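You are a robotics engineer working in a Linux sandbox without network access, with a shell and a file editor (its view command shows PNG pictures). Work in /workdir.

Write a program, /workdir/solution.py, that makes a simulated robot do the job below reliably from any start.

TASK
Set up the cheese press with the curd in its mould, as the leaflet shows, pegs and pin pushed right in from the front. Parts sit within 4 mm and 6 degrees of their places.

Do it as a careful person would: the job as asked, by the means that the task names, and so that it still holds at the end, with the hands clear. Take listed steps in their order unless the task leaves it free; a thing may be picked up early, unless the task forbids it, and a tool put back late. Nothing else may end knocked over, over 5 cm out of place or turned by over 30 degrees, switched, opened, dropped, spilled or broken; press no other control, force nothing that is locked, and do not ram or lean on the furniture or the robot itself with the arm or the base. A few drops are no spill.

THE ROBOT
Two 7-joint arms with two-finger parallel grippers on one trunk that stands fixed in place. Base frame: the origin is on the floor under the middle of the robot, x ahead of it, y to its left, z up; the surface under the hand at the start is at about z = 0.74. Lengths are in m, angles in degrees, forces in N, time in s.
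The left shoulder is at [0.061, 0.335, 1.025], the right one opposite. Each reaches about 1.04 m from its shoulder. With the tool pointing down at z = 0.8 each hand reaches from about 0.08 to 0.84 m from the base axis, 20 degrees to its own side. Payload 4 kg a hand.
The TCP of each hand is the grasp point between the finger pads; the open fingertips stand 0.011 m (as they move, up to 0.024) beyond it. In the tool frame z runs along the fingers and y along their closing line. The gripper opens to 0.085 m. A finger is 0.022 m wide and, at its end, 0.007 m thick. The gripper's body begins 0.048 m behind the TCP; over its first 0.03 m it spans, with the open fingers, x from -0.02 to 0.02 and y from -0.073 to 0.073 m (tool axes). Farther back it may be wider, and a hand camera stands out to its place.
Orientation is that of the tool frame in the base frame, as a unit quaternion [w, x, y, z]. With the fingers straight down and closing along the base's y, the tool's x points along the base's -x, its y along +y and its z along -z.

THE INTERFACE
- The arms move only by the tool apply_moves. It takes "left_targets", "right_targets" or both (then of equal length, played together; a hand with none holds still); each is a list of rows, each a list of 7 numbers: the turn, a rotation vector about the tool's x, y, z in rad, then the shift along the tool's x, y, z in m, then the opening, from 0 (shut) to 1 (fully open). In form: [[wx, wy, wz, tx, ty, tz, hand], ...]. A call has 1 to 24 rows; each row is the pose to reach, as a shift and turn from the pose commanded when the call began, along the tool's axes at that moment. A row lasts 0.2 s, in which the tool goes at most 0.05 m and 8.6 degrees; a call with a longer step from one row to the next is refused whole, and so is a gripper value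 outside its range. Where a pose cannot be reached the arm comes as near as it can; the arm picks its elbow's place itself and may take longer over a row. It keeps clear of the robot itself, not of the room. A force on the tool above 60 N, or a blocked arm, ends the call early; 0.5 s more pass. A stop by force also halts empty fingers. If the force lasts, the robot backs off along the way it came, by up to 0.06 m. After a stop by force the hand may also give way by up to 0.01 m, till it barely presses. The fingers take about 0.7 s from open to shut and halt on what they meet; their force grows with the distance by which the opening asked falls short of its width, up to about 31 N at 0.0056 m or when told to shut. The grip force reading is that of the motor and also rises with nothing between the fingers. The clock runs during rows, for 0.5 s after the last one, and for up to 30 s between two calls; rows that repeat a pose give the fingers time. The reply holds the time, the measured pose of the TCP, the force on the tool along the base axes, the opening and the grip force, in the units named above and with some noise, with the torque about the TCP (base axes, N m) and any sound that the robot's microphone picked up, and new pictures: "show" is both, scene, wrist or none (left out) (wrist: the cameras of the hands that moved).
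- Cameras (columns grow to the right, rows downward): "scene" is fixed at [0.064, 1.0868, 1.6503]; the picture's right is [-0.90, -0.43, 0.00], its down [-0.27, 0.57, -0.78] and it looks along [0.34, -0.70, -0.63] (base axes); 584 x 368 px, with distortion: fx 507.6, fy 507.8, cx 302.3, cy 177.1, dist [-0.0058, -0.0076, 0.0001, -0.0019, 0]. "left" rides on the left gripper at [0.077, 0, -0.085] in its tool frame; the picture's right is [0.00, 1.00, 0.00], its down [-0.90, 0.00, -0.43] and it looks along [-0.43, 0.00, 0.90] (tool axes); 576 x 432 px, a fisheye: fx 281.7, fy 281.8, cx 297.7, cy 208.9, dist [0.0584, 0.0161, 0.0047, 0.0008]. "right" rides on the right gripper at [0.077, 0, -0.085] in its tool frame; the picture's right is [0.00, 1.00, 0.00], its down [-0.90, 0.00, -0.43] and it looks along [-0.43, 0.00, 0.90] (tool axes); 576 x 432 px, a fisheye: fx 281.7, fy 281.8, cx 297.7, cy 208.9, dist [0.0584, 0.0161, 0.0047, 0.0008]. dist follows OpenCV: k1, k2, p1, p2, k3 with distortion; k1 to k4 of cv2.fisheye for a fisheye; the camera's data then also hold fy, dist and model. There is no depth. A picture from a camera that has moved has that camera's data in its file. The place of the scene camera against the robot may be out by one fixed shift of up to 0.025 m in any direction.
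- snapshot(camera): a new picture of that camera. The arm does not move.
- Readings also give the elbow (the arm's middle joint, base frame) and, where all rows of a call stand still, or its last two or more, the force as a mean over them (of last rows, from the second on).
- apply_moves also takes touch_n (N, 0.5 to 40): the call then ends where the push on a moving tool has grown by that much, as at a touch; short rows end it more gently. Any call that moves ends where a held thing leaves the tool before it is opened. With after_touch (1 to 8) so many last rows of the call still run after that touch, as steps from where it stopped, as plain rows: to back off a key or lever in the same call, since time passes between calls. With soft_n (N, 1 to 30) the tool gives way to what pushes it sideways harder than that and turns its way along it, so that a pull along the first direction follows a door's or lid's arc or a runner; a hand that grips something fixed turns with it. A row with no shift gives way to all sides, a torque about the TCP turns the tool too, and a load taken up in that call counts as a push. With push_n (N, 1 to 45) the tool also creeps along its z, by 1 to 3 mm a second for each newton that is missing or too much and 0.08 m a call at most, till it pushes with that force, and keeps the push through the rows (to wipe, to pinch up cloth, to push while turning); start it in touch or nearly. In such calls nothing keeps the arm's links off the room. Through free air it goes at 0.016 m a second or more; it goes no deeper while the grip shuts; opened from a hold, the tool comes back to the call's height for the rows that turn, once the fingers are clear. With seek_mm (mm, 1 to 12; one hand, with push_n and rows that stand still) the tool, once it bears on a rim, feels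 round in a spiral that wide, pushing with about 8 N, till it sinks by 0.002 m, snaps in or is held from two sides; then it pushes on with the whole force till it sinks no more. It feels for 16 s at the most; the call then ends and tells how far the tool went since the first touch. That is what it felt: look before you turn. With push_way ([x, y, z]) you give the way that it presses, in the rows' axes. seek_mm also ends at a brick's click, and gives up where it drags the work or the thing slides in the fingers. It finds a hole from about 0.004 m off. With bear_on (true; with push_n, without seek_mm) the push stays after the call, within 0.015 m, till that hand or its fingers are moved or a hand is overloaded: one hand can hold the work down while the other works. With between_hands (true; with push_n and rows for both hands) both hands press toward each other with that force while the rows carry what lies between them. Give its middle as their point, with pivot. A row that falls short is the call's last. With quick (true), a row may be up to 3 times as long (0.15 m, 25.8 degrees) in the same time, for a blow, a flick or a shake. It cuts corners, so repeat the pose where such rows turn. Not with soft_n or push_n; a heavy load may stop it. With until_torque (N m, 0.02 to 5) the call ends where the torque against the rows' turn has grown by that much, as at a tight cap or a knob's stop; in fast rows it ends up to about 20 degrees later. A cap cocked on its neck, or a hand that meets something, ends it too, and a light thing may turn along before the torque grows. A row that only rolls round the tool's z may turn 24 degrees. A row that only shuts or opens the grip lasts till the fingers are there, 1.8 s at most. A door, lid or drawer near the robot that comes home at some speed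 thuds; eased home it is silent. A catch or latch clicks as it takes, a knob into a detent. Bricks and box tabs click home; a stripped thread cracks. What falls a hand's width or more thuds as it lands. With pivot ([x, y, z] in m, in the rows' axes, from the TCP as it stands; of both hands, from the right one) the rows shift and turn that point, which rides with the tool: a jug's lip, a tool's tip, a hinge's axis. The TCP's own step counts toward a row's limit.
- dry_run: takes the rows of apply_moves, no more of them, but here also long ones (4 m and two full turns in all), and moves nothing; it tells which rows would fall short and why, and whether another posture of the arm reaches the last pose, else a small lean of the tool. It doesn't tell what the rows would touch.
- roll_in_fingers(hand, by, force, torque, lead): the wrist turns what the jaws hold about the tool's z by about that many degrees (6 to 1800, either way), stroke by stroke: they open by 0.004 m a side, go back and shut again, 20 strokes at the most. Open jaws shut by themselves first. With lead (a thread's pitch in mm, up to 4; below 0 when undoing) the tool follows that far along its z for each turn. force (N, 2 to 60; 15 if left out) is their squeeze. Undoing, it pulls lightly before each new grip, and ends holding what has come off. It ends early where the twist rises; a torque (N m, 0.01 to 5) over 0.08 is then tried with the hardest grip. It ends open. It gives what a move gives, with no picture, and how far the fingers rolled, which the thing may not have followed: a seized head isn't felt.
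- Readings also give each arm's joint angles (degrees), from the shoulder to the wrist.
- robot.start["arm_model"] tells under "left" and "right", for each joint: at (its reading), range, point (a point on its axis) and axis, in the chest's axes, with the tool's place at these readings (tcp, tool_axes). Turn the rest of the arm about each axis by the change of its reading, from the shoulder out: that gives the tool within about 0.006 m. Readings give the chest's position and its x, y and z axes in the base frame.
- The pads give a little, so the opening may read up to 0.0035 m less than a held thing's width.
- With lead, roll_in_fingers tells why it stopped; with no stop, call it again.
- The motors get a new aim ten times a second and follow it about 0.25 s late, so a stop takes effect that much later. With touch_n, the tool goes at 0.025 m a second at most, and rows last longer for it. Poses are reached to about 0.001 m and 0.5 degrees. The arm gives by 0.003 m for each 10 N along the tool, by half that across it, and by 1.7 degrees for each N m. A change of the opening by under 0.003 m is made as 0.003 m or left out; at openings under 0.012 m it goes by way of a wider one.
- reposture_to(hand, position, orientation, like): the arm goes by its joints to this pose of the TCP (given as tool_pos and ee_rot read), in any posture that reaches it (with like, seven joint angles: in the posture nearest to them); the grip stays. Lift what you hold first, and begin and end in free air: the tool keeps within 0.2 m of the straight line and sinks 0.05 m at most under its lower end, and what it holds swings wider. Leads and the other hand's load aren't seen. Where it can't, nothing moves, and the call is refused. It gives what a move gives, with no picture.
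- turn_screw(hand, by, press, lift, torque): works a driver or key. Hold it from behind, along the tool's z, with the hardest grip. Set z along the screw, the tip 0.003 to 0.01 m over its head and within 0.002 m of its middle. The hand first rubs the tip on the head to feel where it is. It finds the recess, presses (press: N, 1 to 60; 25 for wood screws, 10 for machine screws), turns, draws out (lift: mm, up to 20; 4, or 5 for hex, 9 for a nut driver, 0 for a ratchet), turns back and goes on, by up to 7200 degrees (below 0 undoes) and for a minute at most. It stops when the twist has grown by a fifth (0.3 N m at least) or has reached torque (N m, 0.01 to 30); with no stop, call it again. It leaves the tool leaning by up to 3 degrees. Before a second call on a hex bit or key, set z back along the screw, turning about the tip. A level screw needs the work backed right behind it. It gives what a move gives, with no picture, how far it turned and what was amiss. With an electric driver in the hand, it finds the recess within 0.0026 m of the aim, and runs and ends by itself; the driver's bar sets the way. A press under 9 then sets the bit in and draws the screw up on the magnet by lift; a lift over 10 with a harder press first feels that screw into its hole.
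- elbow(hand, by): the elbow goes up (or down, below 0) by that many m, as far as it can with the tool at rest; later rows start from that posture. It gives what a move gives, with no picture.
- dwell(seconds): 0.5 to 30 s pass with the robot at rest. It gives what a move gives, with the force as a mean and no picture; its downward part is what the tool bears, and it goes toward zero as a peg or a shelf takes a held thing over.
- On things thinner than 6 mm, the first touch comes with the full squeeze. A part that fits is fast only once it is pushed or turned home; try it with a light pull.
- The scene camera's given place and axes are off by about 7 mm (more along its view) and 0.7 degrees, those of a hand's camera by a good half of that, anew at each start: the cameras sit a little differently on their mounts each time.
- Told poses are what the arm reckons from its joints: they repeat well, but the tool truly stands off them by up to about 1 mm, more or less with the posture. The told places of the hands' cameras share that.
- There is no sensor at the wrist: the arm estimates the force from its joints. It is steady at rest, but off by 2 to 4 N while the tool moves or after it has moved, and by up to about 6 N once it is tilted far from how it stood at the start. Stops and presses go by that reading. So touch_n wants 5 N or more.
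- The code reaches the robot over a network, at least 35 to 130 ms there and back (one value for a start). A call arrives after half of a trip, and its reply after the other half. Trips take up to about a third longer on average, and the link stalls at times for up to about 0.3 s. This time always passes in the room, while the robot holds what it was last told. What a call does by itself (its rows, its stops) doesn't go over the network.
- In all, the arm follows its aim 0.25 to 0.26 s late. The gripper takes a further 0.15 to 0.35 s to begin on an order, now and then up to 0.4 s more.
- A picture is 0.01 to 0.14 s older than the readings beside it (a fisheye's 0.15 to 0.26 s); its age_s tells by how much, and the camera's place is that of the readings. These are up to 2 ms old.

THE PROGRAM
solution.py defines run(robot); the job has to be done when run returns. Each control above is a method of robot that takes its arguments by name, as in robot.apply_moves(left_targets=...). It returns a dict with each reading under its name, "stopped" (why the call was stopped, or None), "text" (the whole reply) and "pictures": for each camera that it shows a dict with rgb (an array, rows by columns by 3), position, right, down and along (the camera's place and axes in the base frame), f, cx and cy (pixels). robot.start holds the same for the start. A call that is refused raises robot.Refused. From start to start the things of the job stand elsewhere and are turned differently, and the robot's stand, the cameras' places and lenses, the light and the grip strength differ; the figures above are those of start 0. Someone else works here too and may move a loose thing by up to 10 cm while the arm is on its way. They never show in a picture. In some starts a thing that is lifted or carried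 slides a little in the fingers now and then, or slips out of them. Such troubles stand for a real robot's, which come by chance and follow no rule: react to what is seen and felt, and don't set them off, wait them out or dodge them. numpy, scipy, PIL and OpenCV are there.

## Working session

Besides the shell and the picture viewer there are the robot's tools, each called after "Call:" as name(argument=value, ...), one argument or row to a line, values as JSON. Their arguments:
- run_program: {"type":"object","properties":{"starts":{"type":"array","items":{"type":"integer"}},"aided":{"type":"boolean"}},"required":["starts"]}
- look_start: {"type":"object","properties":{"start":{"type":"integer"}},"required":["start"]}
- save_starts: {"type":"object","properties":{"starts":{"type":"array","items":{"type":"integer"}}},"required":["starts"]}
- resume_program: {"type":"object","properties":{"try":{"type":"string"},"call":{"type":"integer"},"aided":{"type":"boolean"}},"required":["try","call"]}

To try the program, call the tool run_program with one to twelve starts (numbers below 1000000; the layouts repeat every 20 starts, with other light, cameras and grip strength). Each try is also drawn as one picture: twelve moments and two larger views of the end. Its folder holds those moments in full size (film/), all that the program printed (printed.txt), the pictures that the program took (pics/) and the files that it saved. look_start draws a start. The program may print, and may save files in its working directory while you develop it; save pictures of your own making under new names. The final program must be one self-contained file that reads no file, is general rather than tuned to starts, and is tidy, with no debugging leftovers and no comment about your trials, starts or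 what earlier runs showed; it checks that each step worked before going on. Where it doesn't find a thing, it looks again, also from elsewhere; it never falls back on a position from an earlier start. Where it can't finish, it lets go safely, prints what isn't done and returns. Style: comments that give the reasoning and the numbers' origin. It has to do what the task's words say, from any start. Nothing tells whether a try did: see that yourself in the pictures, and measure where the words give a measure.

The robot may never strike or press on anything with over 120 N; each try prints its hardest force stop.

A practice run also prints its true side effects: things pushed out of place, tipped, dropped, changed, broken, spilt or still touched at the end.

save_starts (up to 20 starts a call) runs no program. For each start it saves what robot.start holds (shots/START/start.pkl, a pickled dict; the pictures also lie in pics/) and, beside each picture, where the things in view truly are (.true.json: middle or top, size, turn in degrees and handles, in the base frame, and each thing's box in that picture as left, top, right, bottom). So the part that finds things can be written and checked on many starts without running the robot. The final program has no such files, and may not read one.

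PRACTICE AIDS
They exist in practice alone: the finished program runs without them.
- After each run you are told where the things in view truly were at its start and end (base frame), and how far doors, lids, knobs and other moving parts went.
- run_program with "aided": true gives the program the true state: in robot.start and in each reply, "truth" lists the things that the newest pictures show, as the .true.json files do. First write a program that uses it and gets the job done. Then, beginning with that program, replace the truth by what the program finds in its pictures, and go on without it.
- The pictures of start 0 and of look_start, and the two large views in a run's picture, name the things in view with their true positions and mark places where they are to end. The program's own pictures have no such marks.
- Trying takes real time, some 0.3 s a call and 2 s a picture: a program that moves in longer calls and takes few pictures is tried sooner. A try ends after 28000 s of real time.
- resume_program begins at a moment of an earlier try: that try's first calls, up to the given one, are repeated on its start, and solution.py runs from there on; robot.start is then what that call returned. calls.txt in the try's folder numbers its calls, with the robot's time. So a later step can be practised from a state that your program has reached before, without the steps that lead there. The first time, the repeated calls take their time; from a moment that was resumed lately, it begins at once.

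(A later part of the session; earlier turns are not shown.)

```bash
cd /workdir; cat src/c_sight.py src/d_find.py
```

```text
# ---------------------------------------------------------------- seeing

class Body:
    """A thing with a pose: in the base frame, or on a parent (the frame, or a hand)."""

    def __init__(self, shape=None, T=np.eye(4), parent=None, kind=None):
        self.shape, self.T, self.parent, self.kind = shape, T, parent, kind

    @property
    def world(self):
        return self.parent.world @ self.T if self.parent else self.T

    def attach(self, parent):
        self.T = inv(parent.world) @ self.world if parent else self.world
        self.parent = parent

    def chain(self):
        return [self] + (self.parent.chain() if self.parent else [])


COARSE = 4                                     # px


class View:
    """One picture of a hand's fisheye camera."""

    def __init__(self, picture, arm):
        self.rgb = np.asarray(picture["rgb"])
        self.focal, self.centre = np.float32([[picture["f"], picture["fy"]], [picture["cx"], picture["cy"]]])
        self.dist = np.float32(picture["dist"])
        self.hand, self.mount = arm.hand, arm.mount
        self.fingers = [Body(shape, parent=arm.hand) for shape in hand_shapes(round(arm.width), 1.0)]
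        # The camera's axes are told with one more digit than the tool's quaternion.
        axes = Rotation.from_matrix(np.c_[picture["right"], picture["down"], picture["along"]]).as_matrix()
        self.tool = arm.hand.T.copy()
        self.tool[:3, :3] = axes @ MOUNT[:3, :3].T
        # Colour counts for more than brightness: shading moves an edge, a change of hue doesn't.
        image = self.rgb.astype(np.float32)
        grey = image.mean(axis=2, keepdims=True)
        self.image = cv2.GaussianBlur(grey + 1.5 * (image - grey), (0, 0), 0.6)

    @cached_property
    def gradients(self):
        soft = cv2.GaussianBlur(self.image, (0, 0), 1.2)
        return cv2.Sobel(soft, -1, 1, 0) / 8, cv2.Sobel(soft, -1, 0, 1) / 8

    def pose_of(self, body):
        """A body's pose in the camera frame; None stands for the base frame."""
        if body is None:
            return inv(self.tool @ self.mount.T)
        if body is self.hand:
            return inv(self.mount.T)
        return self.pose_of(body.parent) @ body.T

    def bend(self, angle):
        """OpenCV's fisheye law: the radius in the picture for an angle off the axis."""
        (k1, k2, k3, k4), square = self.dist, angle * angle
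        return angle * (1 + square * (k1 + square * (k2 + square * (k3 + square * k4))))

    def project(self, points):
        x, y, z = np.moveaxis(points, -1, 0)
        r = np.sqrt(x * x + y * y) + 1e-9
        scale = self.bend(np.arctan2(r, z)) / r
        return np.stack([x * scale * self.focal[0] + self.centre[0], y * scale * self.focal[1] + self.centre[1]], -1)

    @cached_property
    def rays(self):
        """The directions through a coarse grid of pixels, COARSE apart."""
        v, u = np.mgrid[:self.rgb.shape[0]:COARSE, :self.rgb.shape[1]:COARSE] + (COARSE - 1) / 2
        bent = (np.c_[u.ravel(), v.ravel()] - self.centre) / self.focal
        angles = np.linspace(0, 1.5, 100)
        angle = np.interp(length(bent), self.bend(angles), angles)
        return np.c_[unit(bent) * np.sin(angle)[:, None], np.cos(angle)]

    def open_rays(self, others):
        """Which of the rays meet neither the fingers nor any of `others`."""
        free = self.inside(self.project(self.rays), 0)
        for body in [*self.fingers, *others]:
            T = self.pose_of(body)
            free[free] = np.isinf(body.shape.hit(inv(T)[:3, 3], self.rays[free] @ T[:3, :3]))
        return free

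    @cached_property
    def tints(self):
        """Each pixel's lightness, redness and yellowness, as logarithms against the table's grey
        (that takes out the light, the exposure and the colour cast), and the contrast round it."""
        logs = np.log(cv2.GaussianBlur(self.rgb, (0, 0), 0.8).astype(np.float32) + 8)
        camera = inv(self.pose_of(None))
        rays = self.rays @ camera[:3, :3].T
        spots = camera[:3, 3] + rays * (TABLE_Z - camera[2, 3]) / np.minimum(rays[:, 2:], -1e-6)
        on_table = self.open_rays([]) & (abs(spots[:, 0] - 0.6) < 0.33) & (abs(spots[:, 1]) < 0.6)
        axes = np.float32([[1 / 3, 1, 0], [1 / 3, -1, 1], [1 / 3, 0, -1]])
        tints = logs @ axes
        samples = tints[::COARSE, ::COARSE].reshape(-1, 3)[on_table | (on_table.sum() < 50)]
        samples = samples[::len(samples) // 400 + 1]
        # The table is the commonest colour that is nearly neutral.
        crowd = (length((samples[:, None] - samples) / (0.15, 0.04, 0.04)) < 1).sum(axis=1)
        tints -= samples[(crowd * np.exp(-(samples[:, 1:] ** 2).sum(axis=1) / 0.2 ** 2)).argmax()]
        relief = abs(tints[..., 0] - cv2.GaussianBlur(tints[..., 0], (0, 0), 3))
        return [*cv2.split(tints), cv2.GaussianBlur(relief, (0, 0), 1.5)]

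    def likeness(self, colour, where=slice(None)):
        """From 0 to 1 for each pixel: whether its tints lie in the colour's ranges."""
        margins = [np.minimum(tint[where] - low, high - tint[where]) / softness
                   for tint, (low, high), softness in zip(self.tints, colour, (0.15, 0.04, 0.06, 0.04))]
        return np.clip(np.min(margins, axis=0) + 0.5, 0, 1)

    def inside(self, pixels, border=4):
        size = np.array(self.rgb.shape[1::-1])
        in_circle = length((pixels - self.centre) / self.focal) < 1.18
        return in_circle & within(pixels, (border, border), size - 1 - border)

    def unhidden(self, points, others, fingers=True):
        """Which of the points (camera frame) show in the picture."""
        shown = self.inside(self.project(points)) & (points[:, 2] > 0.02)
        for body in [*others, *self.fingers * fingers]:
            back = inv(self.pose_of(body))
            shown[shown] = ~body.shape.hides(back[:3, 3], carry(back, points[shown]))
        return shown

    def shown(self, body, others):
        """The share of a body that lies in the picture and isn't hidden by anything else."""
        skin = body.shape.skin[::len(body.shape.skin) // 60 + 1]
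        return self.unhidden(carry(self.pose_of(body), skin), [b for b in others if b is not body]).mean()

    def edges_of(self, body, others):
        """A body's visible edge samples: camera-frame points, their pixels and their normals."""
        T = self.pose_of(body)
        points, tangents = body.shape.outline(inv(T)[:3, 3])
        points, tangents = carry(T, points), tangents @ T[:3, :3].T
        keep = length(np.cross(unit(points), tangents)) > 0.3    # not seen end-on
        keep[keep] = self.unhidden(points[keep], [body] + [b for b in others if b is not body],
                                   fingers=body.shape is not PADS)
        points, tangents = points[keep], tangents[keep]
        pixels = self.project(points)
        along = unit(self.project(points + 1e-4 * tangents) - pixels)
        return points, pixels, np.c_[-along[:, 1], along[:, 0]]

    def search(self, pixels, normals, reach):
        """The offset (px) along each normal to the likeliest edge, and that edge's contrast."""
        steps = np.arange(-reach - 1, reach + 1.01, 0.5)
        along = np.c_[-normals[:, 1], normals[:, 0]]
        profile = 0
        for side in (-1.2, 0, 1.2):
            where = (pixels[:, None] + steps[:, None] * normals[:, None] + side * along[:, None]).astype(np.float32)
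            profile = profile + cv2.remap(self.image, where, None, cv2.INTER_CUBIC, borderMode=cv2.BORDER_REPLICATE)
        slope = length(profile[:, 2:] - profile[:, :-2]) / (3 * np.sqrt(3))
        middle, steps = slope[:, 1:-1], steps[2:-2]
        peaks = (middle > slope[:, :-2]) & (middle >= slope[:, 2:])
        score = peaks * np.sqrt(middle) * np.exp(-0.5 * (steps / (0.6 * reach)) ** 2)
        i, j = np.arange(len(pixels)), score.argmax(axis=1)
        a, b, c = slope[i, j], slope[i, j + 1], slope[i, j + 2]
        found = score[i, j] > 0
        offset = steps[j] + 0.25 * (a - c) / np.minimum(a - 2 * b + c, -1e-6)
        return np.where(found, offset, reach), b * found


def spread(x, y, z, about_x=0.0, about_y=0.0, about_z=0.0):
    """How far a pose may be off along (mm) and about (degrees) its own axes."""
    return np.diag(np.r_[np.array([x, y, z]) * MM, np.radians([about_x, about_y, about_z])])


def spread_in(axes, body_pose, doubt):
    """A spread that is given in other axes (the tool's, the table's), for use on a body."""
    R = body_pose[:3, :3].T @ axes[:3, :3]
    return np.kron(np.eye(2), R) @ doubt


def lock_on(views, body, span, others=()):
    """Tries thousands of poses within `span` of the present one and keeps the one with most edge
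    under its outline. This gets `fit` past the parallel edges on which it could settle."""
    outlines = [(view, *view.edges_of(body, others)) for view in views]
    chance, best = np.random.default_rng(0), np.zeros((1, 6))
    for share, count in ((1, 4000), (0.2, 1200), (0.05, 400)):
        moves = np.resize(best, (count, 6)) + share * chance.uniform(-1, 1, (count, 6)) @ span.T
        moves = np.vstack([best, moves])
        turns = Rotation.from_rotvec(moves[:, 3:]).as_matrix()
        scores = np.zeros(len(moves))
        for view, points, _, normals in outlines:
            if len(points):
                T, few = view.pose_of(body), slice(None, None, len(points) // 120 + 1)
                moved = (np.float32(T[:3, :3] @ turns) @ np.float32(carry(inv(T), points[few]).T)
                         + np.float32(carry(T, moves[:, :3]))[..., None])
                pixels = view.project(moved.transpose(0, 2, 1))
                across = sum(cv2.remap(g, pixels, None, cv2.INTER_LINEAR) * n[:, None]
                             for g, n in zip(view.gradients, np.float32(normals[few].T)))
                scores += np.sqrt(np.minimum(length(across), 30)).mean(axis=1) * len(points)
        best = moves[np.argsort(-scores, kind="stable")[:count // 130]]
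    body.T = body.T @ untwist(best[0])


def fit(sightings, loose, others=(), reaches=(5, 4, 3, 2, 2), priors=None):
    """Moves the `loose` bodies ({body: spread}) until the models' edges lie on the pictures' edges.

    `sightings` are (view, body) pairs; `others` may hide them. Gauss-Newton steps with a
    shrinking search range (px); a body's starting pose, or its entry in `priors`, is its prior."""
    bodies = list(loose)
    priors = {b: (priors or {}).get(b, b.T) for b in bodies}
    state = {b: np.linalg.lstsq(loose[b], twist(inv(priors[b]) @ b.T), rcond=1e-6)[0] for b in bodies}
    for reach in reaches:
        H, g = np.eye(6 * len(bodies)), -np.concatenate([state[b] for b in bodies])
        for view, body in sightings:
            points, pixels, normals = view.edges_of(body, others)
            if len(points) < 3:
                continue
            offset, contrast = view.search(pixels, normals, reach)
            pull = np.stack([((view.project(points + 1e-5 * e) - pixels) * normals).sum(axis=1) / 1e-5
                             for e in np.eye(3)], axis=1)
            J = np.zeros((len(points), len(g)))
            for k, b in enumerate(bodies):
                if b is view.mount:
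                    J[:, 6 * k:6 * k + 6] = -np.c_[pull, np.cross(points, pull)] @ loose[b]
                elif b in body.chain():
                    T = view.pose_of(b)
                    local = pull @ T[:3, :3]
                    J[:, 6 * k:6 * k + 6] = np.c_[local, np.cross(carry(inv(T), points), local)] @ loose[b]
            # Neighbouring samples share their errors, so each counts as if the picture were 1.3 px
            # in doubt and the model 0.5 mm.
            doubt = 1.3 ** 2 + (0.5 * MM * length(pull)) ** 2
            weight = np.clip(contrast / 7, 0, 1) ** 2 / (1 + (offset / (0.35 * reach)) ** 2) ** 2 / doubt
            H += J.T @ (J * weight[:, None])
            g += J.T @ (weight * offset)
        step = np.linalg.solve(H, g).reshape(-1, 6)
        for b, change in zip(bodies, step):
            state[b] = state[b] + change
            b.T = priors[b] @ untwist(loose[b] @ state[b])


def support(views, body, others=()):
    """The share of a body's visible edges that the pictures show where the model has them."""
    hits = []
    for view in views:
        _, pixels, normals = view.edges_of(body, others)
        if len(pixels):
            offset, contrast = view.search(pixels, normals, 2)
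            hits.append(np.clip(contrast / 6, 0, 1) ** 2 * np.exp(-0.5 * (offset / 0.7) ** 2))
    return np.concatenate(hits).sum() / (sum(map(len, hits)) + 10) if hits else 0.0


def refit(views, body, near, far, others):
    """Fits a body that should lie within the spread `near` of its pose, and returns its support.
    If a pose up to `far` off matches clearly better, the body has moved and gets that one."""
    sightings, start = [(view, body) for view in views], body.T
    fit(sightings, {body: near}, others, (6, 4, 3, 2, 2))
    stayed, score = body.T, support(views, body, others)
    if far is not None and score < 0.7:
        body.T = start
        lock_on(views, body, far, others)
        fit(sightings, {body: near + far / 5}, others)
        if support(views, body, others) < score + 0.1:
            body.T = stayed
    return support(views, body, others)


# ---------------------------------------------------------------- finding things on the table

TABLE_AREA = np.array([(0.14, -0.78), (1.0, 0.78)])    # corners (x, y) of the area that is searched
SURE = 0.4             # edge support: a true match has 0.5 to 0.9, a chance one stays under 0.35


def guesses(views, kind, rest, others, area, count):
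    """Likely poses of a part that lies on the table in a given way.

    The pictures' likeness to its colour is mapped onto level planes, and the part's slices
    at these heights are matched against the maps at every turn."""
    skin = carry(rest, kind.shape.skin)
    middle = np.r_[(skin[:, :2].min(axis=0) + skin[:, :2].max(axis=0)) / 2, 0]
    skin = skin - middle
    cell = np.clip(np.ptp(skin[:, :2], axis=0).min() / 8, 2 * MM, 5 * MM)
    xs, ys = np.meshgrid(*[np.arange(low, high, cell) for low, high in area.T], indexing="ij")
    masks = [cv2.resize(view.open_rays(others).astype(np.float32).reshape(-1, view.rgb.shape[1] // COARSE),
                        view.rgb.shape[1::-1]) for view in views]
    images = [np.dstack([view.likeness(kind.colour) * mask, mask]) for view, mask in zip(views, masks)]
    levels = (skin[:, 2] + MM) // (36 * MM)
    slices = [skin[levels == level] for level in np.unique(levels)]
    maps = []
    for points in slices:
        plane = np.dstack([xs, ys, np.full(xs.shape, TABLE_Z + points[:, 2].mean())])
        total = sum(cv2.remap(image, view.project(np.float32(carry(view.pose_of(None), plane))), None,
                              cv2.INTER_LINEAR) for view, image in zip(views, images))
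        maps.append(total[..., 0] / (total[..., 1] + 0.2))

    half = int(length(skin[:, :2]).max() / cell) + 6
    bins = (np.arange(-half, half + 2) - 0.5) * cell
    upright = kind.round and abs(rest[2, 2]) > 0.99
    peaks = []
    for yaw in [0] if upright else range(*kind.yaws, 5 if half > 25 else 10):
        score = 0
        for k, (points, likeness) in enumerate(zip(slices, maps)):
            kernel = np.histogram2d(*carry(turn("z", yaw), points)[:, :2].T, bins)[0].astype(np.float32) / len(skin)
            if k == 0:                                 # round its foot, the colour has to end
                solid = cv2.dilate((kernel > 0).astype(np.float32), np.ones((3, 3)))
                ring = cv2.dilate(solid, np.ones((7, 7))) - solid
                kernel -= 0.7 * kernel.sum() * ring / ring.sum()
            score = score + cv2.filter2D(likeness, -1, kernel, borderType=cv2.BORDER_CONSTANT)
        tops = np.flatnonzero((score == cv2.dilate(score, np.ones((7, 7)))) & (score > 0.04))
        peaks += [(score.flat[i], xs.flat[i], ys.flat[i], yaw) for i in tops[np.argsort(-score.flat[tops])[:count]]]
    kept = []
    for score, x, y, yaw in sorted(peaks, reverse=True):
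        if all(np.hypot(x - a, y - b) > 5 * cell or abs((yaw - c + 180) % 360 - 180) > 25 for _, a, b, c in kept):
            kept.append((score, x, y, yaw))
            if len(kept) == count:
                break
    return [shift(x, y, TABLE_Z) @ turn("z", yaw) @ shift(*-middle) @ rest
            for score, x, y, yaw in kept if score > 0.4 * kept[0][0]]


def paint(views, body, others):
    """The share of a body's visible surface that has its colour."""
    skin, values = body.shape.skin[::len(body.shape.skin) // 200 + 1], [np.zeros(3)]
    for view in views:
        points = carry(view.pose_of(body), skin)
        u, v = view.project(points[view.unhidden(points, [body, *others])]).round().astype(int).T
        values.append(view.likeness(body.kind.colour, (v, u)))
    return np.concatenate(values).mean()


def clashes(body, others):
    """Whether a good part of a body lies inside another one, as when one peg is found twice."""
    skin = carry(body.world, body.shape.skin)
    return any((b.shape.distances(carry(inv(b.world), skin), 2 * MM) < MM).mean() > 0.4 for b in others)


def on_table(body, slide, turning, lift=0.0):
    """The spread of a thing that rests on the table (mm, degrees, mm)."""
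    upright = body.kind.round and abs(body.world[2, 2]) > 0.99
    return spread_in(np.eye(4), body.world, spread(slide, slide, lift, 0, 0, 0 if upright else turning))


def seeing(views, body, others):
    """The nearest few pictures that show a fair part of a body."""
    views = [v for v in views if v.shown(body, others) > 0.3]
    return sorted(views, key=lambda v: length(carry(v.pose_of(body), body.shape.middle)))[:5]


def find(views, kind, others, area=TABLE_AREA, rests=None):
    """The part as a body lying on the table, or None if nothing in the pictures matches it well."""
    best, best_score, size = None, 0, kind.shape.radius / MM
    for rest in rests or kind.rests[:1]:
        for T in guesses(views, kind, rest, others, area, 3 if kind.round else 6):
            body = Body(kind.shape, T, None, kind)
            seen = seeing(views, body, others)
            lock_on(seen, body, on_table(body, 7 + size / 12, min(25, 1200 / size)), others)
            lift = 3 if kind is CURD else 0.5          # the curd may lie on the saucer
            fit([(v, body) for v in seen], {body: on_table(body, 3, 3, lift)}, others, (4, 3, 2, 2))
            edges, colour = support(seen, body, others), paint(seen, body, others)
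            if edges > SURE and colour > 0.25 and edges * colour ** 0.3 > best_score and not clashes(body, others):
                best, best_score = body, edges * colour ** 0.3
    return best
```

```bash
cd /workdir; cat src/e_arm.py src/f_bench.py src/g_plan.py
```

```text
# ---------------------------------------------------------------- moving

class Trouble(Exception):
    """A step didn't go as planned; the message says how."""


class NoWay(Trouble):
    """No way was found to make a move; nothing has moved."""


UPPER_ARM, FOREARM, WRIST_TO_TCP = 0.4208, 0.3143, 0.3095      # from the robot's arm model


def swing_and_yaw(T):
    """A tool orientation as its lean from straight down (rotation vector) and its yaw."""
    swing = unit(np.cross(-UP, T[:3, 2])) * np.radians(angle_between(-UP, T[:3, 2]))
    return swing, heading((spin(-swing) @ T)[:3, 1]) - 90


def between(A, B, laps=0, step=0.04, turn_step=7.5, least=0):
    """Poses from A (left out) to B, in steps that one row may take. `laps` adds whole turns."""
    (swing_a, yaw_a), (swing_b, yaw_b) = swing_and_yaw(A), swing_and_yaw(B)
    yaw = (yaw_b - yaw_a + 180) % 360 - 180 + 360 * laps
    angle = abs(yaw) + np.degrees(length(swing_b - swing_a))
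    n = int(max(gap(A, B)[0] / step, angle / turn_step, least)) + 1
    return [shift(*(A + s * (B - A))[:3, 3]) @ spin(swing_a + s * (swing_b - swing_a))
            @ turn("z", yaw_a + s * yaw) @ DOWN for s in np.arange(1, n + 1) / n]


class Arm:
    """One arm: its reach, its latest readings and the calls that move it."""

    def __init__(self, robot, side):
        self.robot, self.side = robot, side
        self.sign = 1 if side == "left" else -1
        self.shoulder = np.add(robot.start["chest position"], robot.start["arm_model"][side]["point"][1])
        self.hand, self.mount = Body(), Body(T=MOUNT)
        self.held = self.grasp = None
        self.read(robot.start)
        self.aim, self.opening = self.hand.T, self.width

    def read(self, reply):
        w, x, y, z = reply[self.side + "_ee_rot"]
        self.hand.T = shift(*reply[self.side + "_tool_pos"]) @ spin(Rotation.from_quat([x, y, z, w]).as_rotvec())
        self.width = reply[self.side + "_grip_width"] / MM
        self.force = np.array(reply[self.side + "_force"])
        self.last_joint = self.sign * reply[self.side + "_joint angles"][6]
        self.reply = reply

    def posture(self, T):
        """Elbow, wrist, their span from the shoulder and the three wrist angles, with the elbow up."""
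        wrist = T[:3, 3] - WRIST_TO_TCP * T[:3, 2]
        span = length(wrist - self.shoulder)
        line = (wrist - self.shoulder) / span
        up = unit(UP - line * line[2])
        along = (UPPER_ARM ** 2 - FOREARM ** 2 + span ** 2) / (2 * span)
        elbow = self.shoulder + along * line + np.sqrt(max(UPPER_ARM ** 2 - along ** 2, 0)) * up
        hinge = unit(np.cross(wrist - elbow, T[:3, 2]))
        roll = np.degrees(np.arctan2(-hinge @ T[:3, 0], -hinge @ T[:3, 1]))
        return elbow, wrist, span, angle_between(np.cross(up, line), hinge), angle_between(wrist - elbow, T[:3, 2]), roll

    def strain(self, T):
        """0 for a pose well inside the joints' ranges, 1 at the usable limit, more beyond."""
        _, _, span, sideways, bend, roll = self.posture(T)
        # The limits: a span of 0.243 to 0.735 m, 117 degrees of bend, 175 of roll.
        # Near no bend the wrist is singular.
        return max(0, (span - 0.64) / 0.086, (0.32 - span) / 0.06, (bend - 95) / 18, (30 - bend) / 20,
                   (sideways - 90) / 40, (abs(roll) - 140) / 29)

    def can_follow(self, poses):
        """Whether a path stays in reach, and the last joint never has to pass its end."""
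        rolls = [self.last_joint]
        for T in [self.aim] + poses:
            _, _, span, _, bend, roll = self.posture(T)
            rolls.append(rolls[-1] + (roll - rolls[-1] + 180) % 360 - 180)
            if T is not self.aim and (not 0.25 < span < 0.731 or not 6 < bend < 116):
                return False
        return max(map(abs, rolls[2:])) < max(176, abs(rolls[1]) + 8) and abs(rolls[-1]) < 176

    def rows(self, poses):
        rows, last = [], np.zeros(3)
        for T in poses:
            six = twist(inv(self.aim) @ T)
            # Past half a turn, the rotation vector has to keep growing instead of flipping over.
            last = min(six[3:], six[3:] - 2 * np.pi * unit(six[3:]), key=lambda v: length(v - last))
            rows.append([*map(float, last), *map(float, six[:3]), min(self.opening / OPEN, 1.0)])
        return rows

    def robot_agrees(self, poses):
        """Asks the robot, which also knows where its own body and its other arm are."""
        picked = [poses[int(k)] for k in np.unique(np.linspace(0, len(poses) - 1, 24).round())]
        try:
            return "fall short" not in self.robot.dry_run(**{self.side + "_targets": self.rows(picked)})["text"]
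        except self.robot.Refused:
            return False

    def follow(self, poses, **options):
        """Runs through the poses; returns why the robot stopped, or None."""
        while poses:
            # A row's turn is given from the call's start and has to stay under half a turn.
            chunk, poses = poses[:22], poses[22:]
            self.read(self.robot.apply_moves(**{self.side + "_targets": self.rows(chunk)}, **options))
            stopped = self.reply["stopped"]
            distance, angle = gap(self.hand.T, chunk[-1])
            if not stopped and (distance > 0.012 or angle > 4):
                stopped = "the arm fell short"
            self.aim = self.hand.T if stopped else chunk[-1]
            if stopped:
                return stopped
        return None

    def move(self, T, step=0.02, **options):
        return self.follow(between(self.aim, T, step=step, turn_step=5), **options)

    def set_fingers(self, opening):
        self.opening = float(np.clip(opening, 0, OPEN))
        self.follow([self.aim] * 2)

    def look(self):
        """A picture, taken once the arm has settled: it is up to 0.26 s older than the readings."""
        self.follow([self.aim] * 3, show="wrist")
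        view = View(self.reply["pictures"][self.side], self)
        self.aim = self.hand.T = view.tool           # later moves count from where the hand really is
        return view


# ---------------------------------------------------------------- keeping clear

TIGHT, ROOMY = 6 * MM, 20 * MM                 # the least gap allowed, and the gap kept when passing
ROBOT_X = 0.15                                 # the arms' columns and the mast end about here


class Room:
    """What a moving hand could run into, as a cloud of points."""

    def __init__(self, bodies):
        self.points = np.vstack([carry(b.world, b.shape.skin) for b in bodies])

    def gap(self, shape, T, table=True):
        corners = carry(T, shape.corners)
        low, high = corners.min(axis=0), corners.max(axis=0)
        near = self.points[within(self.points, low - ROOMY, high + ROOMY)]
        least = shape.distances(carry(inv(T), near), ROOMY).min(initial=ROOMY)
        return min(least, max(low[2] - TABLE_Z, 0)) if table else least

    def round_hand(self, T, opening, held=None):
        """The gap round a hand. Fingertips and the held part are known exactly, so they count 5 mm more."""
        tips, rest = hand_shapes(round(opening))
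        gaps = [self.gap(tips, T, table=False) + 5 * MM, self.gap(rest, T)]
        if held:
            gaps += [self.gap(held.shape, T @ held.T) + 5 * MM,
                     carry(T @ held.T, held.shape.corners)[:, 0].min() - ROBOT_X]
        return min(gaps)


def moved(T, vector):
    return shift(*vector) @ T


def routes(arm, A, B):
    """Paths from A to B, the direct ones first: up, across and down, turning either way round."""
    def raised(T, height):
        T = moved(T, UP * max(height - T[2, 3], 0))
        _, wrist, span, *_ = arm.posture(T)
        inward = unit((arm.shoulder - wrist) * (1, 1, 0))
        return moved(T, 1.2 * inward * max(span - 0.725, 0))       # draw in where the arm is too short

    step = 0.03 if arm.held else 0.04
    for bulge in (0, 0.6):
        for height in [0, *np.arange(max(A[2, 3], B[2, 3]), 1.2, 0.03)]:
            A2, B2 = (raised(A, height), raised(B, height)) if height else (A, B)
            # A bulge leads through the middle of the arm's space.
            aside = bulge * ((0.45, 0.25 * arm.sign, 1.15) - (A2 + B2)[:3, 3] / 2)
            for laps in (0, 1, -1):
                across = between(A2, B2, laps, step / (1 + bulge), least=int(length(aside) * 160))
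                across = [moved(T, aside * np.sin(np.pi * (k + 1) / len(across))) for k, T in enumerate(across)]
                # The arm lags behind its aim; a repeated pose keeps it from cutting the corner.
                yield between(A, A2, 0, step) + [A2] + across + [B2] + between(B2, B, 0, step)


def viewpoint(target, distance, yaw, tilt):
    """The tool pose that shows `target` in the upper part of the picture, clear of the fingers."""
    T = turn("z", yaw) @ turn("y", tilt) @ DOWN
    sight = T @ MOUNT @ turn("x", 12)
    return moved(T, np.asarray(target) - sight[:3, 3] - distance * sight[:3, 2])


# ---------------------------------------------------------------- the workplace

# Large and distinct things are sought first; what is found is masked out for the rest.
SEARCH_ORDER = [FRAME, LEAFLET, LEVER, BAR, LINER, CUP, FOLLOWER, CURD, SAUCER, MOULD, LARGE, PAN,
                PLUNGER, SMALL, PIN, *PEGS]
# Spots (x, y), with the hand's yaw and tilt, that cover the left half of the table; mirrored for the right.
STATIONS = (0.40, 0.44, 70, 10), (0.52, 0.08, 90, 22), (0.66, 0.2, 180, 25), (0.54, 0.3, 270, 2)
SECOND_STATIONS = (0.33, 0.15, 40, 5), (0.62, 0.48, 150, 20), (0.36, 0.35, 220, 10), (0.6, 0.0, 300, -5)


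class Bench:
    """The two arms, and where everything is believed to be."""

    def __init__(self, robot):
        self.arms = [Arm(robot, side) for side in HANDS]
        self.things = {}
        self.first_views = [View(robot.start["pictures"][arm.side], arm) for arm in self.arms]

    def other(self, arm):
        return self.arms[arm is self.arms[0]]

    def bodies(self, *but):
        return [b for b in self.things.values() if b not in but]

    def room(self, arm, *but, alone=False):
        """Everything in the way of an arm; `alone` leaves out the other hand, which will make way."""
        other = self.other(arm)
        hand = [Body(shape, parent=other.hand) for shape in hand_shapes(round(other.width))]
        bodies = self.bodies(arm.held, *but) + ([] if alone else hand)
        return Room(bodies or [Body(PADS)])

    def travel(self, arm, goal):
        """Moves through free air by the first route that is in reach and clear of everything."""
        room, start = self.room(arm), arm.aim
        opening = max(arm.width, arm.opening)
        floor = min(TIGHT, *(room.round_hand(T, opening, arm.held) for T in (start, goal))) - 0.5 * MM

        def clear(T):
            # Straight above either end a narrow gap will do; further out it has to be wide.
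            away = min(length((T - end)[:2, 3]) + gap(T, end)[1] * 1.5 * MM for end in (start, goal))
            return room.round_hand(T, opening, arm.held) >= min(floor + 0.3 * away, ROOMY)

        asked = 0
        for poses in routes(arm, start, goal):
            if asked < 8 and arm.can_follow(poses) and all(map(clear, poses)):
                asked += 1
                if len(poses) < 8 or arm.robot_agrees(poses):
                    stopped = arm.follow(poses)
                    if stopped:
                        raise Trouble(f"the {arm.side} arm was stopped on its way: {stopped}")
                    return
        raise NoWay(f"the {arm.side} arm has no clear way")

    def park(self, arm):
        """Takes an arm aside, above the table's near corner."""
        home = shift(0.36, 0.52 * arm.sign, 1.12) @ turn("z", 180) @ DOWN
        if gap(arm.aim, home)[0] > 0.01:
            self.travel(arm, home)

    def look_round(self, stations):
        views = []
        for arm in self.arms[::-1]:
            self.park(self.other(arm))
            for x, y, yaw, tilt in stations:
                try:
                    self.travel(arm, viewpoint((x, y * arm.sign, TABLE_Z), 0.43, yaw * arm.sign, tilt))
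                    views.append(arm.look())
                except NoWay:
                    continue
        return views

    def calibrate(self, views):
        """Finds how the cameras really sit: by the open pads, which are fixed to the hand, and by
        the frame, which has to stay in one place as the hands turn round it."""
        frame, sightings = self.things.get(FRAME), []
        for arm in self.arms:
            own, pads = [v for v in views if v.hand is arm.hand], Body(PADS, parent=arm.hand)
            if not frame:
                arm.mount.T = MOUNT
                lock_on(own, pads, spread_in(MOUNT, np.eye(4), spread(13, 13, 20)))
                arm.mount.T, pads.T = inv(pads.T) @ MOUNT, np.eye(4)
            sightings += [(v, b) for v in own for b in (pads, frame) if b]
        loose = {arm.mount: spread(4, 4, 6, 0.5, 0.5, 0.5) for arm in self.arms}
        priors = dict.fromkeys(loose, MOUNT)
        fit(sightings, {**loose, frame: on_table(frame, 10, 3, 0.3)} if frame else loose, priors=priors)

    def survey(self):
        """Finds everything on the table, looking again from elsewhere for what is missing."""
        views = self.first_views + self.look_round(STATIONS)
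        self.calibrate(views)
        for stations in (SECOND_STATIONS, STATIONS, None):
            for kind in SEARCH_ORDER:
                body = kind not in self.things and find(views, kind, self.bodies())
                if body:
                    self.things[kind] = body
                    if kind is FRAME:
                        self.calibrate(views)
            missing = [kind.name for kind in SEARCH_ORDER if kind not in self.things and kind is not SAUCER]
            if not missing or not stations:
                break
            print("Looking again for:", ", ".join(missing))
            views = views[-8:] + self.look_round(stations)
        if FRAME not in self.things:
            raise Trouble("the frame is nowhere to be seen")


# ---------------------------------------------------------------- choosing hand and grasp

class Place:
    """Where a part is to go: a pose on another body, or on the table."""

    def __init__(self, kind, on, T, way=(0, 0, -1), travel=25, drop=0.0):
        self.on, self.T, self.travel, self.drop = on, T, travel * MM, drop * MM
        self.own_way = np.array(way, float)
        self.alike = kind.alike

    @property
    def world(self):
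        return self.on.world @ self.T if self.on else self.T

    @property
    def way(self):
        return self.world[:3, :3] @ self.own_way if self.on else -UP

    def tool(self, held, back):
        """The tool pose at which a held part is `back` short of its place."""
        return moved(self.world @ inv(held.T), -self.way * back)

    def tool_poses(self, in_part):
        """The tool poses at which a part that is held by `in_part` may be let go."""
        return [moved(self.world @ s @ in_part, -self.way * self.drop) for s in self.alike]


def approach_opening(width):
    return min(width + 16, OPEN)


def release_opening(width):
    return min(width + 9, OPEN)


def hover_height(body, T):
    """How far above a grasp the fingertips clear the part, with a good view of it."""
    tips = carry(T, hand_shapes(round(OPEN))[0].corners)
    skin = carry(body.world, body.shape.skin)
    top = skin[length(skin[:, :2] - T[:2, 3]) < 0.07, 2].max()
    return max(top - tips[:, 2].min() + 25 * MM, 45 * MM)


def easiest(arm, room, poses, back, opening, steepest=65):
    """The cost and the pose of the easiest of several tool poses. The hand comes from above to
    the pose shifted by `back`, then goes straight in. Cost is strain plus lack of room."""
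    rated = []
    for T in poses:
        strain = max(arm.strain(T), arm.strain(moved(T, back)))
        if strain < 1 and angle_between(T[:3, 2], -UP) < steepest:
            rated.append((3 * strain ** 2 + gap(arm.aim, T)[1] / 500, T))
    best = np.inf, None
    path = ([back * s for s in np.linspace(0, 1, int(length(back) / 0.018) + 2)]
            + [back + UP * h for h in (0.025, 0.05, 0.08, 0.12, 0.16)])
    for cost, T in sorted(rated, key=lambda r: r[0]):
        crowding = 0
        for offset in path:
            if cost + crowding >= best[0]:
                break
            space = room.round_hand(moved(T, offset), opening)
            crowding = max(crowding, 2.5 * ((ROOMY - space) / (ROOMY - TIGHT)) ** 2 if space >= TIGHT else np.inf)
        if cost + crowding < best[0]:
            best = cost + crowding, T
    return best


def easiest_pick(arm, room, body, grasp):
    poses = [body.world @ s @ grasp.T for s in body.kind.alike]
    return easiest(arm, room, poses, UP * hover_height(body, poses[0]), approach_opening(grasp.width))


def easiest_put(arm, room, place, in_part, width):
    return easiest(arm, room, place.tool_poses(in_part), -place.way * (place.travel - place.drop),
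                   release_opening(width))
```

```bash
cd /workdir; cat src/h_skill.py src/i_run.py; cat hooks/log.py mkresume.py lg.py
```

```text
# ---------------------------------------------------------------- taking and putting

TOUCH = 7.0            # N: the force reading wanders by up to 4 N while the arm moves


class Fitter(Bench):
    """Takes parts and puts them in place, looking before and after each move that matters."""

    def look(self, arm):
        return arm.look()

    def matches(self, views, body):
        return support(views, body, self.bodies(body)) > SURE

    def track(self, views, body):
        """Brings the pose of a thing on the table up to date; False if it is no longer about there."""
        others, before = self.bodies(body), body.T
        if refit(views, body, on_table(body, 2, 2, 0.7), on_table(body, 8, 10), others) > SURE:
            return True
        body.T = before
        middle = carry(before, body.shape.middle)[:2]
        found = find(views[-1:], body.kind, others, np.array([middle - 0.14, middle + 0.14]))
        if found:
            body.T = found.T
        return bool(found)

    def take(self, arm, body, grasp):
        """Grips a part and lifts it."""
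        self.park(self.other(arm))
        arm.set_fingers(approach_opening(grasp.width))
        for _ in range(4):
            _, T = easiest_pick(arm, self.room(arm, body), body, grasp)
            if T is None:
                raise NoWay(f"the {arm.side} hand can't get at the {body.kind.name}")
            in_part, lift = inv(body.world) @ T, UP * hover_height(body, T)
            self.travel(arm, moved(T, lift))
            views = [self.look(arm)]
            if not self.track(views, body):
                raise Trouble(f"the {body.kind.name} is no longer where it was")
            if gap(T, body.world @ in_part)[0] > 0.008:
                continue
            arm.move(moved(body.world @ in_part, lift))
            stopped = arm.move(body.world @ in_part, 0.004, touch_n=TOUCH)
            views.append(self.look(arm))
            if not stopped:
                fit([(v, body) for v in views], {body: on_table(body, 1.5, 1.5, 0.7)}, self.bodies(body), (3, 2, 2))
                if self.matches(views[1:], body):
                    break
            arm.move(moved(arm.aim, lift))
        else:
            raise Trouble(f"the fingers didn't get round the {body.kind.name}")
        arm.move(body.world @ in_part)
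        self.grip(arm, body, grasp, in_part)
        arm.move(moved(arm.aim, lift), 0.008)
        self.check_hold(arm, self.look(arm))

    def grip(self, arm, body, grasp, in_part):
        if body.kind is CURD:
            # It pushes back by 0.65 N for each mm under 50.5. It needs 2 N to be carried and
            # keeps a dent from 7 N on; the fingers end up to 1.5 mm off the opening asked.
            for opening in (44.8, 44.2, 43.6):
                arm.set_fingers(opening)
                if arm.width < 46.2:
                    break
                arm.set_fingers(56)
            body.shape = curd_shape(arm.width)
        else:
            arm.set_fingers(grasp.width - 8)           # 5.6 mm short gives the full force
            if not -5 < arm.width - grasp.width < 3:
                width = arm.width
                arm.set_fingers(approach_opening(grasp.width))
                raise Trouble(f"the fingers closed to {width:.0f} mm on the {body.kind.name}")
        # The pads centre and square the part; along them it stays where it was.
        error = twist(inv(body.world @ in_part) @ arm.hand.T) * (1, 0, 1, 0, 1, 0)
        body.T, body.parent = inv(grasp.T @ untwist(error)), arm.hand
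        arm.held, arm.grasp = body, grasp

    def check_hold(self, arm, view):
        body = arm.held
        before = body.T
        near, far = [spread_in(np.eye(4), body.T, s) for s in (spread(0.6, 0.2, 0.4, 0.3, 0.7, 0.3),
                                                                 spread(8, 0, 8, 0, 12, 0))]
        score = refit([view], body, near, far, self.bodies(body))
        print("  held", np.round(twist(body.T @ inv(before)) * [1e3, 1e3, 1e3, 57.3, 57.3, 57.3], 1), round(score, 2))
        if score < 0.3:
            raise Trouble(f"the {body.kind.name} isn't in the hand")

    def refit_press(self, view, on):
        """Refits the frame, and the part on it that takes the next one, as this picture shows them."""
        frame = self.things[FRAME]
        frame.T = shift(*frame.T[:2, 3], TABLE_Z) @ turn("z", heading(frame.T[:3, 0]))
        refit([view], frame, spread(1, 1, 0.7, 0.03, 0.03, 0.08), spread(6, 6, 0, 0, 0, 3), self.bodies(frame))
        if on is not frame:
            fit([(view, on)], {on: spread(0.7, 0.7, 0.3, 0.2, 0.2, 0 if on.kind.round else 0.5)}, self.bodies(on), (3, 2, 2))

    def bring(self, arm, place):
        """Carries the held part to the start of its way in, and lines it up there by sight."""
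        body = arm.held
        _, T = easiest_put(arm, self.room(arm), place, inv(body.T), arm.grasp.width)
        if T is None:
            raise NoWay(f"the {arm.side} hand can't bring the {body.kind.name} to its place")
        place.T = place.T @ inv(place.world) @ moved(T @ body.T, place.way * place.drop)
        self.travel(arm, place.tool(body, place.travel))
        self.line_up(arm, place, place.travel)

    def line_up(self, arm, place, back):
        for _ in range(3):
            view = self.look(arm)
            self.check_hold(arm, view)
            if place.on:
                self.refit_press(view, place.on)
            T = place.tool(arm.held, back)
            off = gap(arm.aim, T)[0]
            arm.move(T)
            if off < 1.2 * MM:
                break

    def insert(self, arm, place):
        body = arm.held
        stopped = arm.move(place.tool(body, place.drop - (0 if place.drop else 1.5 * MM)), 0.002, touch_n=TOUCH)
        short = (place.tool(body, place.drop) - arm.hand.T)[:3, 3] @ place.way
        print(f"  {body.kind.name}: short {short / MM:.1f} {stopped and 'touch'} {arm.force}")
        self.check_hold(arm, self.look(arm))
        if short > 4 * MM:
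            raise Trouble(f"the {body.kind.name} stuck {short / MM:.0f} mm short of its place")

    def let_go(self, arm, place):
        body = arm.held
        arm.set_fingers(release_opening(arm.grasp.width))
        body.shape, body.T, body.parent, arm.held = body.kind.shape, place.T, place.on, None
        arm.move(moved(arm.aim, -place.way * (place.travel - place.drop)), 0.008)
        view = self.look(arm)
        if place.on:
            self.refit_press(view, place.on)
        fit([(view, body)], {body: spread(1.5, 1.5, 1.5, 1, 1, 0 if body.kind.round else 1)}, self.bodies(body))
        print("  off its seat by", np.round(twist(inv(place.T) @ body.T) * [1e3, 1e3, 1e3, 57.3, 57.3, 57.3], 1),
              round(support([view], body, self.bodies(body)), 2))

    def place_of(self, kind):
        on = next(b for k, b in self.things.items() if k.name == kind.on)
        return Place(kind, on, kind.seat, kind.way, kind.travel, kind.drop)

    def choose(self, body, place):
        """The hand and the grasp with which a part is easiest to take and to put."""
        room, options = self.room(self.arms[0], body, alone=True), []
        for arm, grasp in itertools.product(self.arms, body.kind.grasps):
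            cost = grasp.cost + easiest_pick(arm, room, body, grasp)[0]
            if cost < np.inf:
                options.append((cost + easiest_put(arm, room, place, grasp.T, grasp.width)[0], arm, grasp))
        return min(options, key=lambda o: o[0], default=(np.inf, None, None))

    def pass_plunger(self, body, place):
        room = self.room(self.arms[0], body, alone=True)
        options = []
        for giver in self.arms:
            taker = self.other(giver)
            pick, shaft = min(((g.cost + easiest_pick(giver, room, body, g)[0], g) for g in SHAFT_GRASPS),
                              key=lambda o: o[0])
            put, head = min(((g.cost + easiest_put(taker, room, place, g.T, g.width)[0], g) for g in PLUNGER.grasps),
                            key=lambda o: o[0])
            options.append((pick + put, giver, shaft, head))
        cost, giver, shaft, head = min(options, key=lambda o: o[0])
        taker = self.other(giver)
        self.take(giver, body, shaft)
        # The plunger lies level between the hands, its head toward the taker.
        meeting = shift(0.44, 0, 1.14) @ turn("x", 90 * giver.sign) @ at(z=-41)
        _, T = easiest(giver, self.room(giver), [meeting @ s @ inv(body.T) for s in ROUND], UP * 0, shaft.width, 120)
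        self.travel(giver, T)
        self.check_hold(giver, self.look(giver))
        taker.set_fingers(approach_opening(head.width))
        away = body.world[:3, 2] * 0.06
        _, T = easiest(taker, self.room(taker, body, alone=True), [body.world @ s @ head.T for s in ROUND], away,
                       head.width, 120)
        in_part = inv(body.world) @ T
        self.travel(taker, moved(T, away))
        body.attach(None)
        views = []
        for back in (0, 0):
            views.append(self.look(taker))
            others = self.bodies(body) + self.look(giver).fingers
            lock_on(views, body, spread(2, 2, 2), others)
            fit([(v, body) for v in views], {body: spread(2, 2, 2, 1, 1, 0)}, others, (4, 3, 2, 2))
            if len(views) == 1:
                taker.move(moved(body.world @ in_part, away))
            taker.move(body.world @ in_part, 0.004, touch_n=TOUCH)
        self.grip(taker, body, head, in_part)
        giver.set_fingers(40)
        giver.held = None
        giver.move(moved(giver.aim, -away), 0.008)
        self.park(giver)
        return taker

    def fit_part(self, kind):
        body, place = self.things[kind], self.place_of(kind)
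        if kind is PLUNGER:
            arm = self.pass_plunger(body, place)
        else:
            cost, arm, grasp = self.choose(body, place)
            if cost == np.inf:
                raise NoWay(f"no hand can take the {kind.name} to its place")
            print(f"{kind.name}: {arm.side} {kind.grasps.index(grasp)} {cost:.1f}")
            self.take(arm, body, grasp)
        self.bring(arm, place)
        self.insert(arm, place)
        self.let_go(arm, place)


def run(robot):
    fitter = Fitter(robot)
    fitter.survey()
    for kind in STEPS:
        fitter.fit_part(kind)
    for arm in fitter.arms:
        fitter.park(arm)


# ======================= development hook: logging and checkpoints
import pickle, time, traceback, base64, zlib
np.set_printoptions(precision=1, suppress=True, linewidth=200)
_ALL = {k.name: k for k in [FRAME, SAUCER, LEAFLET] + STEPS}
_LOG, _CALLS, _T0 = [], [0], time.time()


def _state(f):
    def pname(p):
        return None if p is None else p.kind.name if p.kind else next(a.side for a in f.arms if a.hand is p)
    return dict(things={k.name: (b.T.copy(), pname(b.parent)) for k, b in f.things.items()},
                arms={a.side: dict(mount=a.mount.T.copy(), hand=a.hand.T.copy(), aim=a.aim.copy(), opening=a.opening,
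                                   width=a.width, held=a.held and a.held.kind.name,
                                   grasp=a.grasp and dict(a.grasp.__dict__)) for a in f.arms})


def _restore(f, s):
    f.things = {_ALL[n]: Body(_ALL[n].shape, T, None, _ALL[n]) for n, (T, p) in s['things'].items()}
    hands = {a.side: a.hand for a in f.arms}
    for n, (T, p) in s['things'].items():
        f.things[_ALL[n]].parent = hands.get(p) or (f.things[_ALL[p]] if p else None)
    for a in f.arms:
        d = s['arms'][a.side]
        a.mount.T, a.hand.T, a.aim, a.opening, a.width = d['mount'], d['hand'], d['aim'], d['opening'], d['width']
        a.held = d['held'] and f.things[_ALL[d['held']]]
        if d['grasp']:
            a.grasp = Grasp.__new__(Grasp); a.grasp.__dict__.update(d['grasp'])


class _Robot:
    def __init__(self, robot, start):
        self._r, self.start, self.Refused = robot, start, robot.Refused
        self.trace = open('trace.txt', 'w')

    def __getattr__(self, name):
        def call(**kw):
            _CALLS[0] += 1
            r = getattr(self._r, name)(**kw)
            side = 'left' if 'left_targets' in kw else 'right' if 'right_targets' in kw else kw.get('hand')
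            if name == 'dry_run':
                if 'fall short' in r['text']:
                    print(_CALLS[0], 'dry', r['text'][:300], file=self.trace)
            elif side:
                rows = kw.get(side + '_targets', [[0] * 7])
                who = '<'.join(fr.name for fr in traceback.extract_stack()[-3:-7:-1])
                print(_CALLS[0], f"t={r['time_s']:.0f}", side[0], who, len(rows), np.array(rows[-1][3:6]) * 1e3,
                      {k: v for k, v in kw.items() if 'targets' not in k} or '', 'pos', np.array(r[side + '_tool_pos']) * 1e3, 'F', r[side + '_force'],
                      'w', round(r[side + '_grip_width'] * 1e3, 1), 'g', r[side + '_grasp_force'], r['stopped'] or '',
                      [l for l in r['text'].splitlines() if 'sound' in l.lower() or 'hear' in l.lower()] or '', file=self.trace, flush=True)
            return r
        return call


_FITTER = []
_init, _armlook = Fitter.__init__, Arm.look


def _finit(self, robot):
    _init(self, robot); _FITTER.append(self)


def _look(arm):
    f = _FITTER[0]
    if _LOG and 'after' not in _LOG[-1]:
        _LOG[-1]['after'] = _state(f)
    view = _armlook(arm)
    pic = dict(arm.reply['pictures'][arm.side]); pic['rgb'] = cv2.imencode('.png', np.asarray(pic['rgb']))[1]
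    _LOG.append(dict(call=_CALLS[0], side=arm.side, pic=pic, before=_state(f), who='<'.join(fr.name for fr in traceback.extract_stack()[-2:-6:-1] if fr.name != 'look'),
                     step=_STEP[0], reply={k: v for k, v in arm.reply.items() if k != 'pictures'}))
    return view


_follow = Arm.follow


def _afollow(arm, poses, **o):
    if _LOG and 'after' not in _LOG[-1]:
        _LOG[-1]['after'] = _state(_FITTER[0])
    return _follow(arm, poses, **o)


_STEP, _MARKS, _fit_part = ['survey'], {}, Fitter.fit_part


def _fit(self, kind, *a):
    _STEP[0] = kind.name
    _MARKS.setdefault(kind.name, (_CALLS[0], _state(self)))
    print(f'[{kind.name} call {_CALLS[0]} {time.time() - _T0:.0f}s]')
    return _fit_part(self, kind, *a)


Fitter.__init__, Arm.look, Arm.follow, Fitter.fit_part = _finit, _look, _afollow, _fit
_run = run
RESUME = None


def run(robot):
    start = dict(robot.start)
    if RESUME:
        first, _CALLS[0], name, state = pickle.loads(zlib.decompress(base64.b64decode(RESUME)))
        start = {**first, **start, 'pictures': {s: dict(p, rgb=np.zeros((432, 576, 3), np.uint8)) for s, p in first['pictures'].items()}}
        Fitter.survey = lambda self: _restore(self, state)
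        del STEPS[:[k.name for k in STEPS].index(name)]
    try:
        _run(_Robot(robot, start))
    except SystemExit:
        pass
    except Exception:
        print(" < ".join(f"{f.name}:{f.lineno}" for f in traceback.extract_tb(__import__("sys").exc_info()[2])[::-1]))
        print(traceback.format_exc().splitlines()[-1])
    finally:
        if _LOG and 'after' not in _LOG[-1]:
            _LOG[-1]['after'] = _state(_FITTER[0])
        start['pictures'] = {s: dict(p, rgb=cv2.imencode('.png', np.asarray(p['rgb']))[1]) for s, p in start['pictures'].items() if s != 'scene'}
        pickle.dump(dict(start=start, log=_LOG, marks=_MARKS, end=_state(_FITTER[0])), open('log.pkl', 'wb'))
        print(f'[end call {_CALLS[0]} {time.time() - _T0:.0f}s]')
"""python3 mkresume.py RUN 'step name' [hook ...] : builds solution.py to go on from that step of a logged run"""
import sys,pickle,glob,zlib,base64,os
run=sorted(glob.glob(f'/workdir/runs/{sys.argv[1]}*'))[0]; D=pickle.load(open(run+'/log.pkl','rb'))
name=next(k for k in D['marks'] if k.startswith(sys.argv[2])); call,state=D['marks'][name]
first=dict(D['start'],pictures={s:dict(p,rgb=0) for s,p in D['start']['pictures'].items()})
open('/workdir/hooks/resume.py','w').write(f"\nRESUME = {base64.b64encode(zlib.compress(pickle.dumps((first,call,name,state)))).decode()!r}\n")
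os.system('python3 build.py hooks/log.py hooks/resume.py '+' '.join(sys.argv[3:])); print(os.path.basename(run),'call',call)
"""python3 lg.py RUN [idx ...] [-s scale] [-b] : list looks or draw overlays (after state; -b before) to tmp/a.png"""
from off import *
from prog import *
ALL={k.name:k for k in [FRAME,SAUCER,LEAFLET]+STEPS}
def folder(r): return sorted(glob.glob(f'/workdir/runs/{r}*'))[0] if not str(r).startswith('/') else r
def load_log(r):
    D=pickle.load(open(folder(r)+'/log.pkl','rb'))
    for p in list(D['start']['pictures'].values())+[e['pic'] for e in D['log']]: p['rgb']=cv2.imdecode(p['rgb'],1)
    return D
def restore(f,s):
    f.things={ALL[n]:Body(ALL[n].shape,T.copy(),None,ALL[n]) for n,(T,p) in s['things'].items()}
    hands={a.side:a.hand for a in f.arms}
    for n,(T,p) in s['things'].items(): f.things[ALL[n]].parent=hands.get(p) or (f.things[ALL[p]] if p else None)
    for a in f.arms:
        d=s['arms'][a.side]; a.mount.T,a.hand.T,a.aim,a.opening,a.width=d['mount'],d['hand'],d['aim'],d['opening'],d['width']
        a.held=d['held'] and f.things[ALL[d['held']]]
        if d['held']=='curd': a.held.shape=curd_shape(a.width)
        if d['grasp']: a.grasp=Grasp.__new__(Grasp); a.grasp.__dict__.update(d['grasp'])
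def fitter(D): return Fitter(types.SimpleNamespace(start=D['start']))
def view_of(f,e):
    a=f.arms[e['side']=='right']; keep=a.hand.T,a.width; a.read(e['reply']); v=View(e['pic'],a); a.hand.T,a.width=keep; return v
def at_look(D,i,when='before'):
    f=fitter(D); e=D['log'][i]; restore(f,e[when]); return f,f.arms[e['side']=='right'],view_of(f,e)
if __name__=='__main__':
    args=sys.argv[1:]; scale=1; when='after'; crop=None; raw=False
    if '-s' in args: k=args.index('-s'); scale=float(args[k+1]); del args[k:k+2]
    if '-c' in args: k=args.index('-c'); crop=list(map(int,args[k+1].split(','))); del args[k:k+2]
    if '-b' in args: args.remove('-b'); when='before'
    if '-r' in args: args.remove('-r'); raw=True
    D=load_log(args[0])
    if len(args)==1:
        last=None
        for i,e in enumerate(D['log']):
            if e['step']!=last: print(f"\n{e['step']}:",end=' '); last=e['step']
            print(f"{i}{e['side'][0]}@{e['call']}:{e['who'].split('<')[0]}",end=' ')
        print()
    else:
        ims=[]
        for i in map(int,args[1:]):
            f,a,v=at_look(D,i,when); bs=f.bodies()
            im=overlay(v,[] if raw else bs,bs,scale,[(0,0,255) if b is a.held else (0,255,0) for b in bs])
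            if crop: im=im[int(crop[1]*scale):int(crop[3]*scale),int(crop[0]*scale):int(crop[2]*scale)].copy()
            cv2.putText(im,f"{i} {D['log'][i]['who'].split('<')[0]}",(4,14),0,0.5,(255,255,0),1); ims.append(im)
        grid(ims,max(1,min(len(ims),int(1800/ims[0].shape[1]))),'/workdir/tmp/a.png')
def residuals(v,bodies,others,scale=2,gain=6,reach=3):
    im=(np.clip(cv2.resize(v.rgb[:,:,::-1],None,fx=scale,fy=scale,interpolation=cv2.INTER_CUBIC)/255.,0,1)**0.7*255).astype(np.uint8)
    for b in bodies:
        _,uv,n=v.edges_of(b,others)
        if not len(uv): continue
        off,con=v.search(uv,n,reach)
        for p,d,o,c in zip(uv,n,off,con):
            q=(p+0.5)*scale-0.5; col=(0,255,0) if c>6 else (0,200,255) if c>3 else (255,0,0)
            cv2.circle(im,tuple(np.round(q).astype(int)),1,col,-1)
            if c>3: cv2.line(im,tuple(np.round(q).astype(int)),tuple(np.round(q+d*o*scale*gain).astype(int)),(0,0,255),1)
    return im
```

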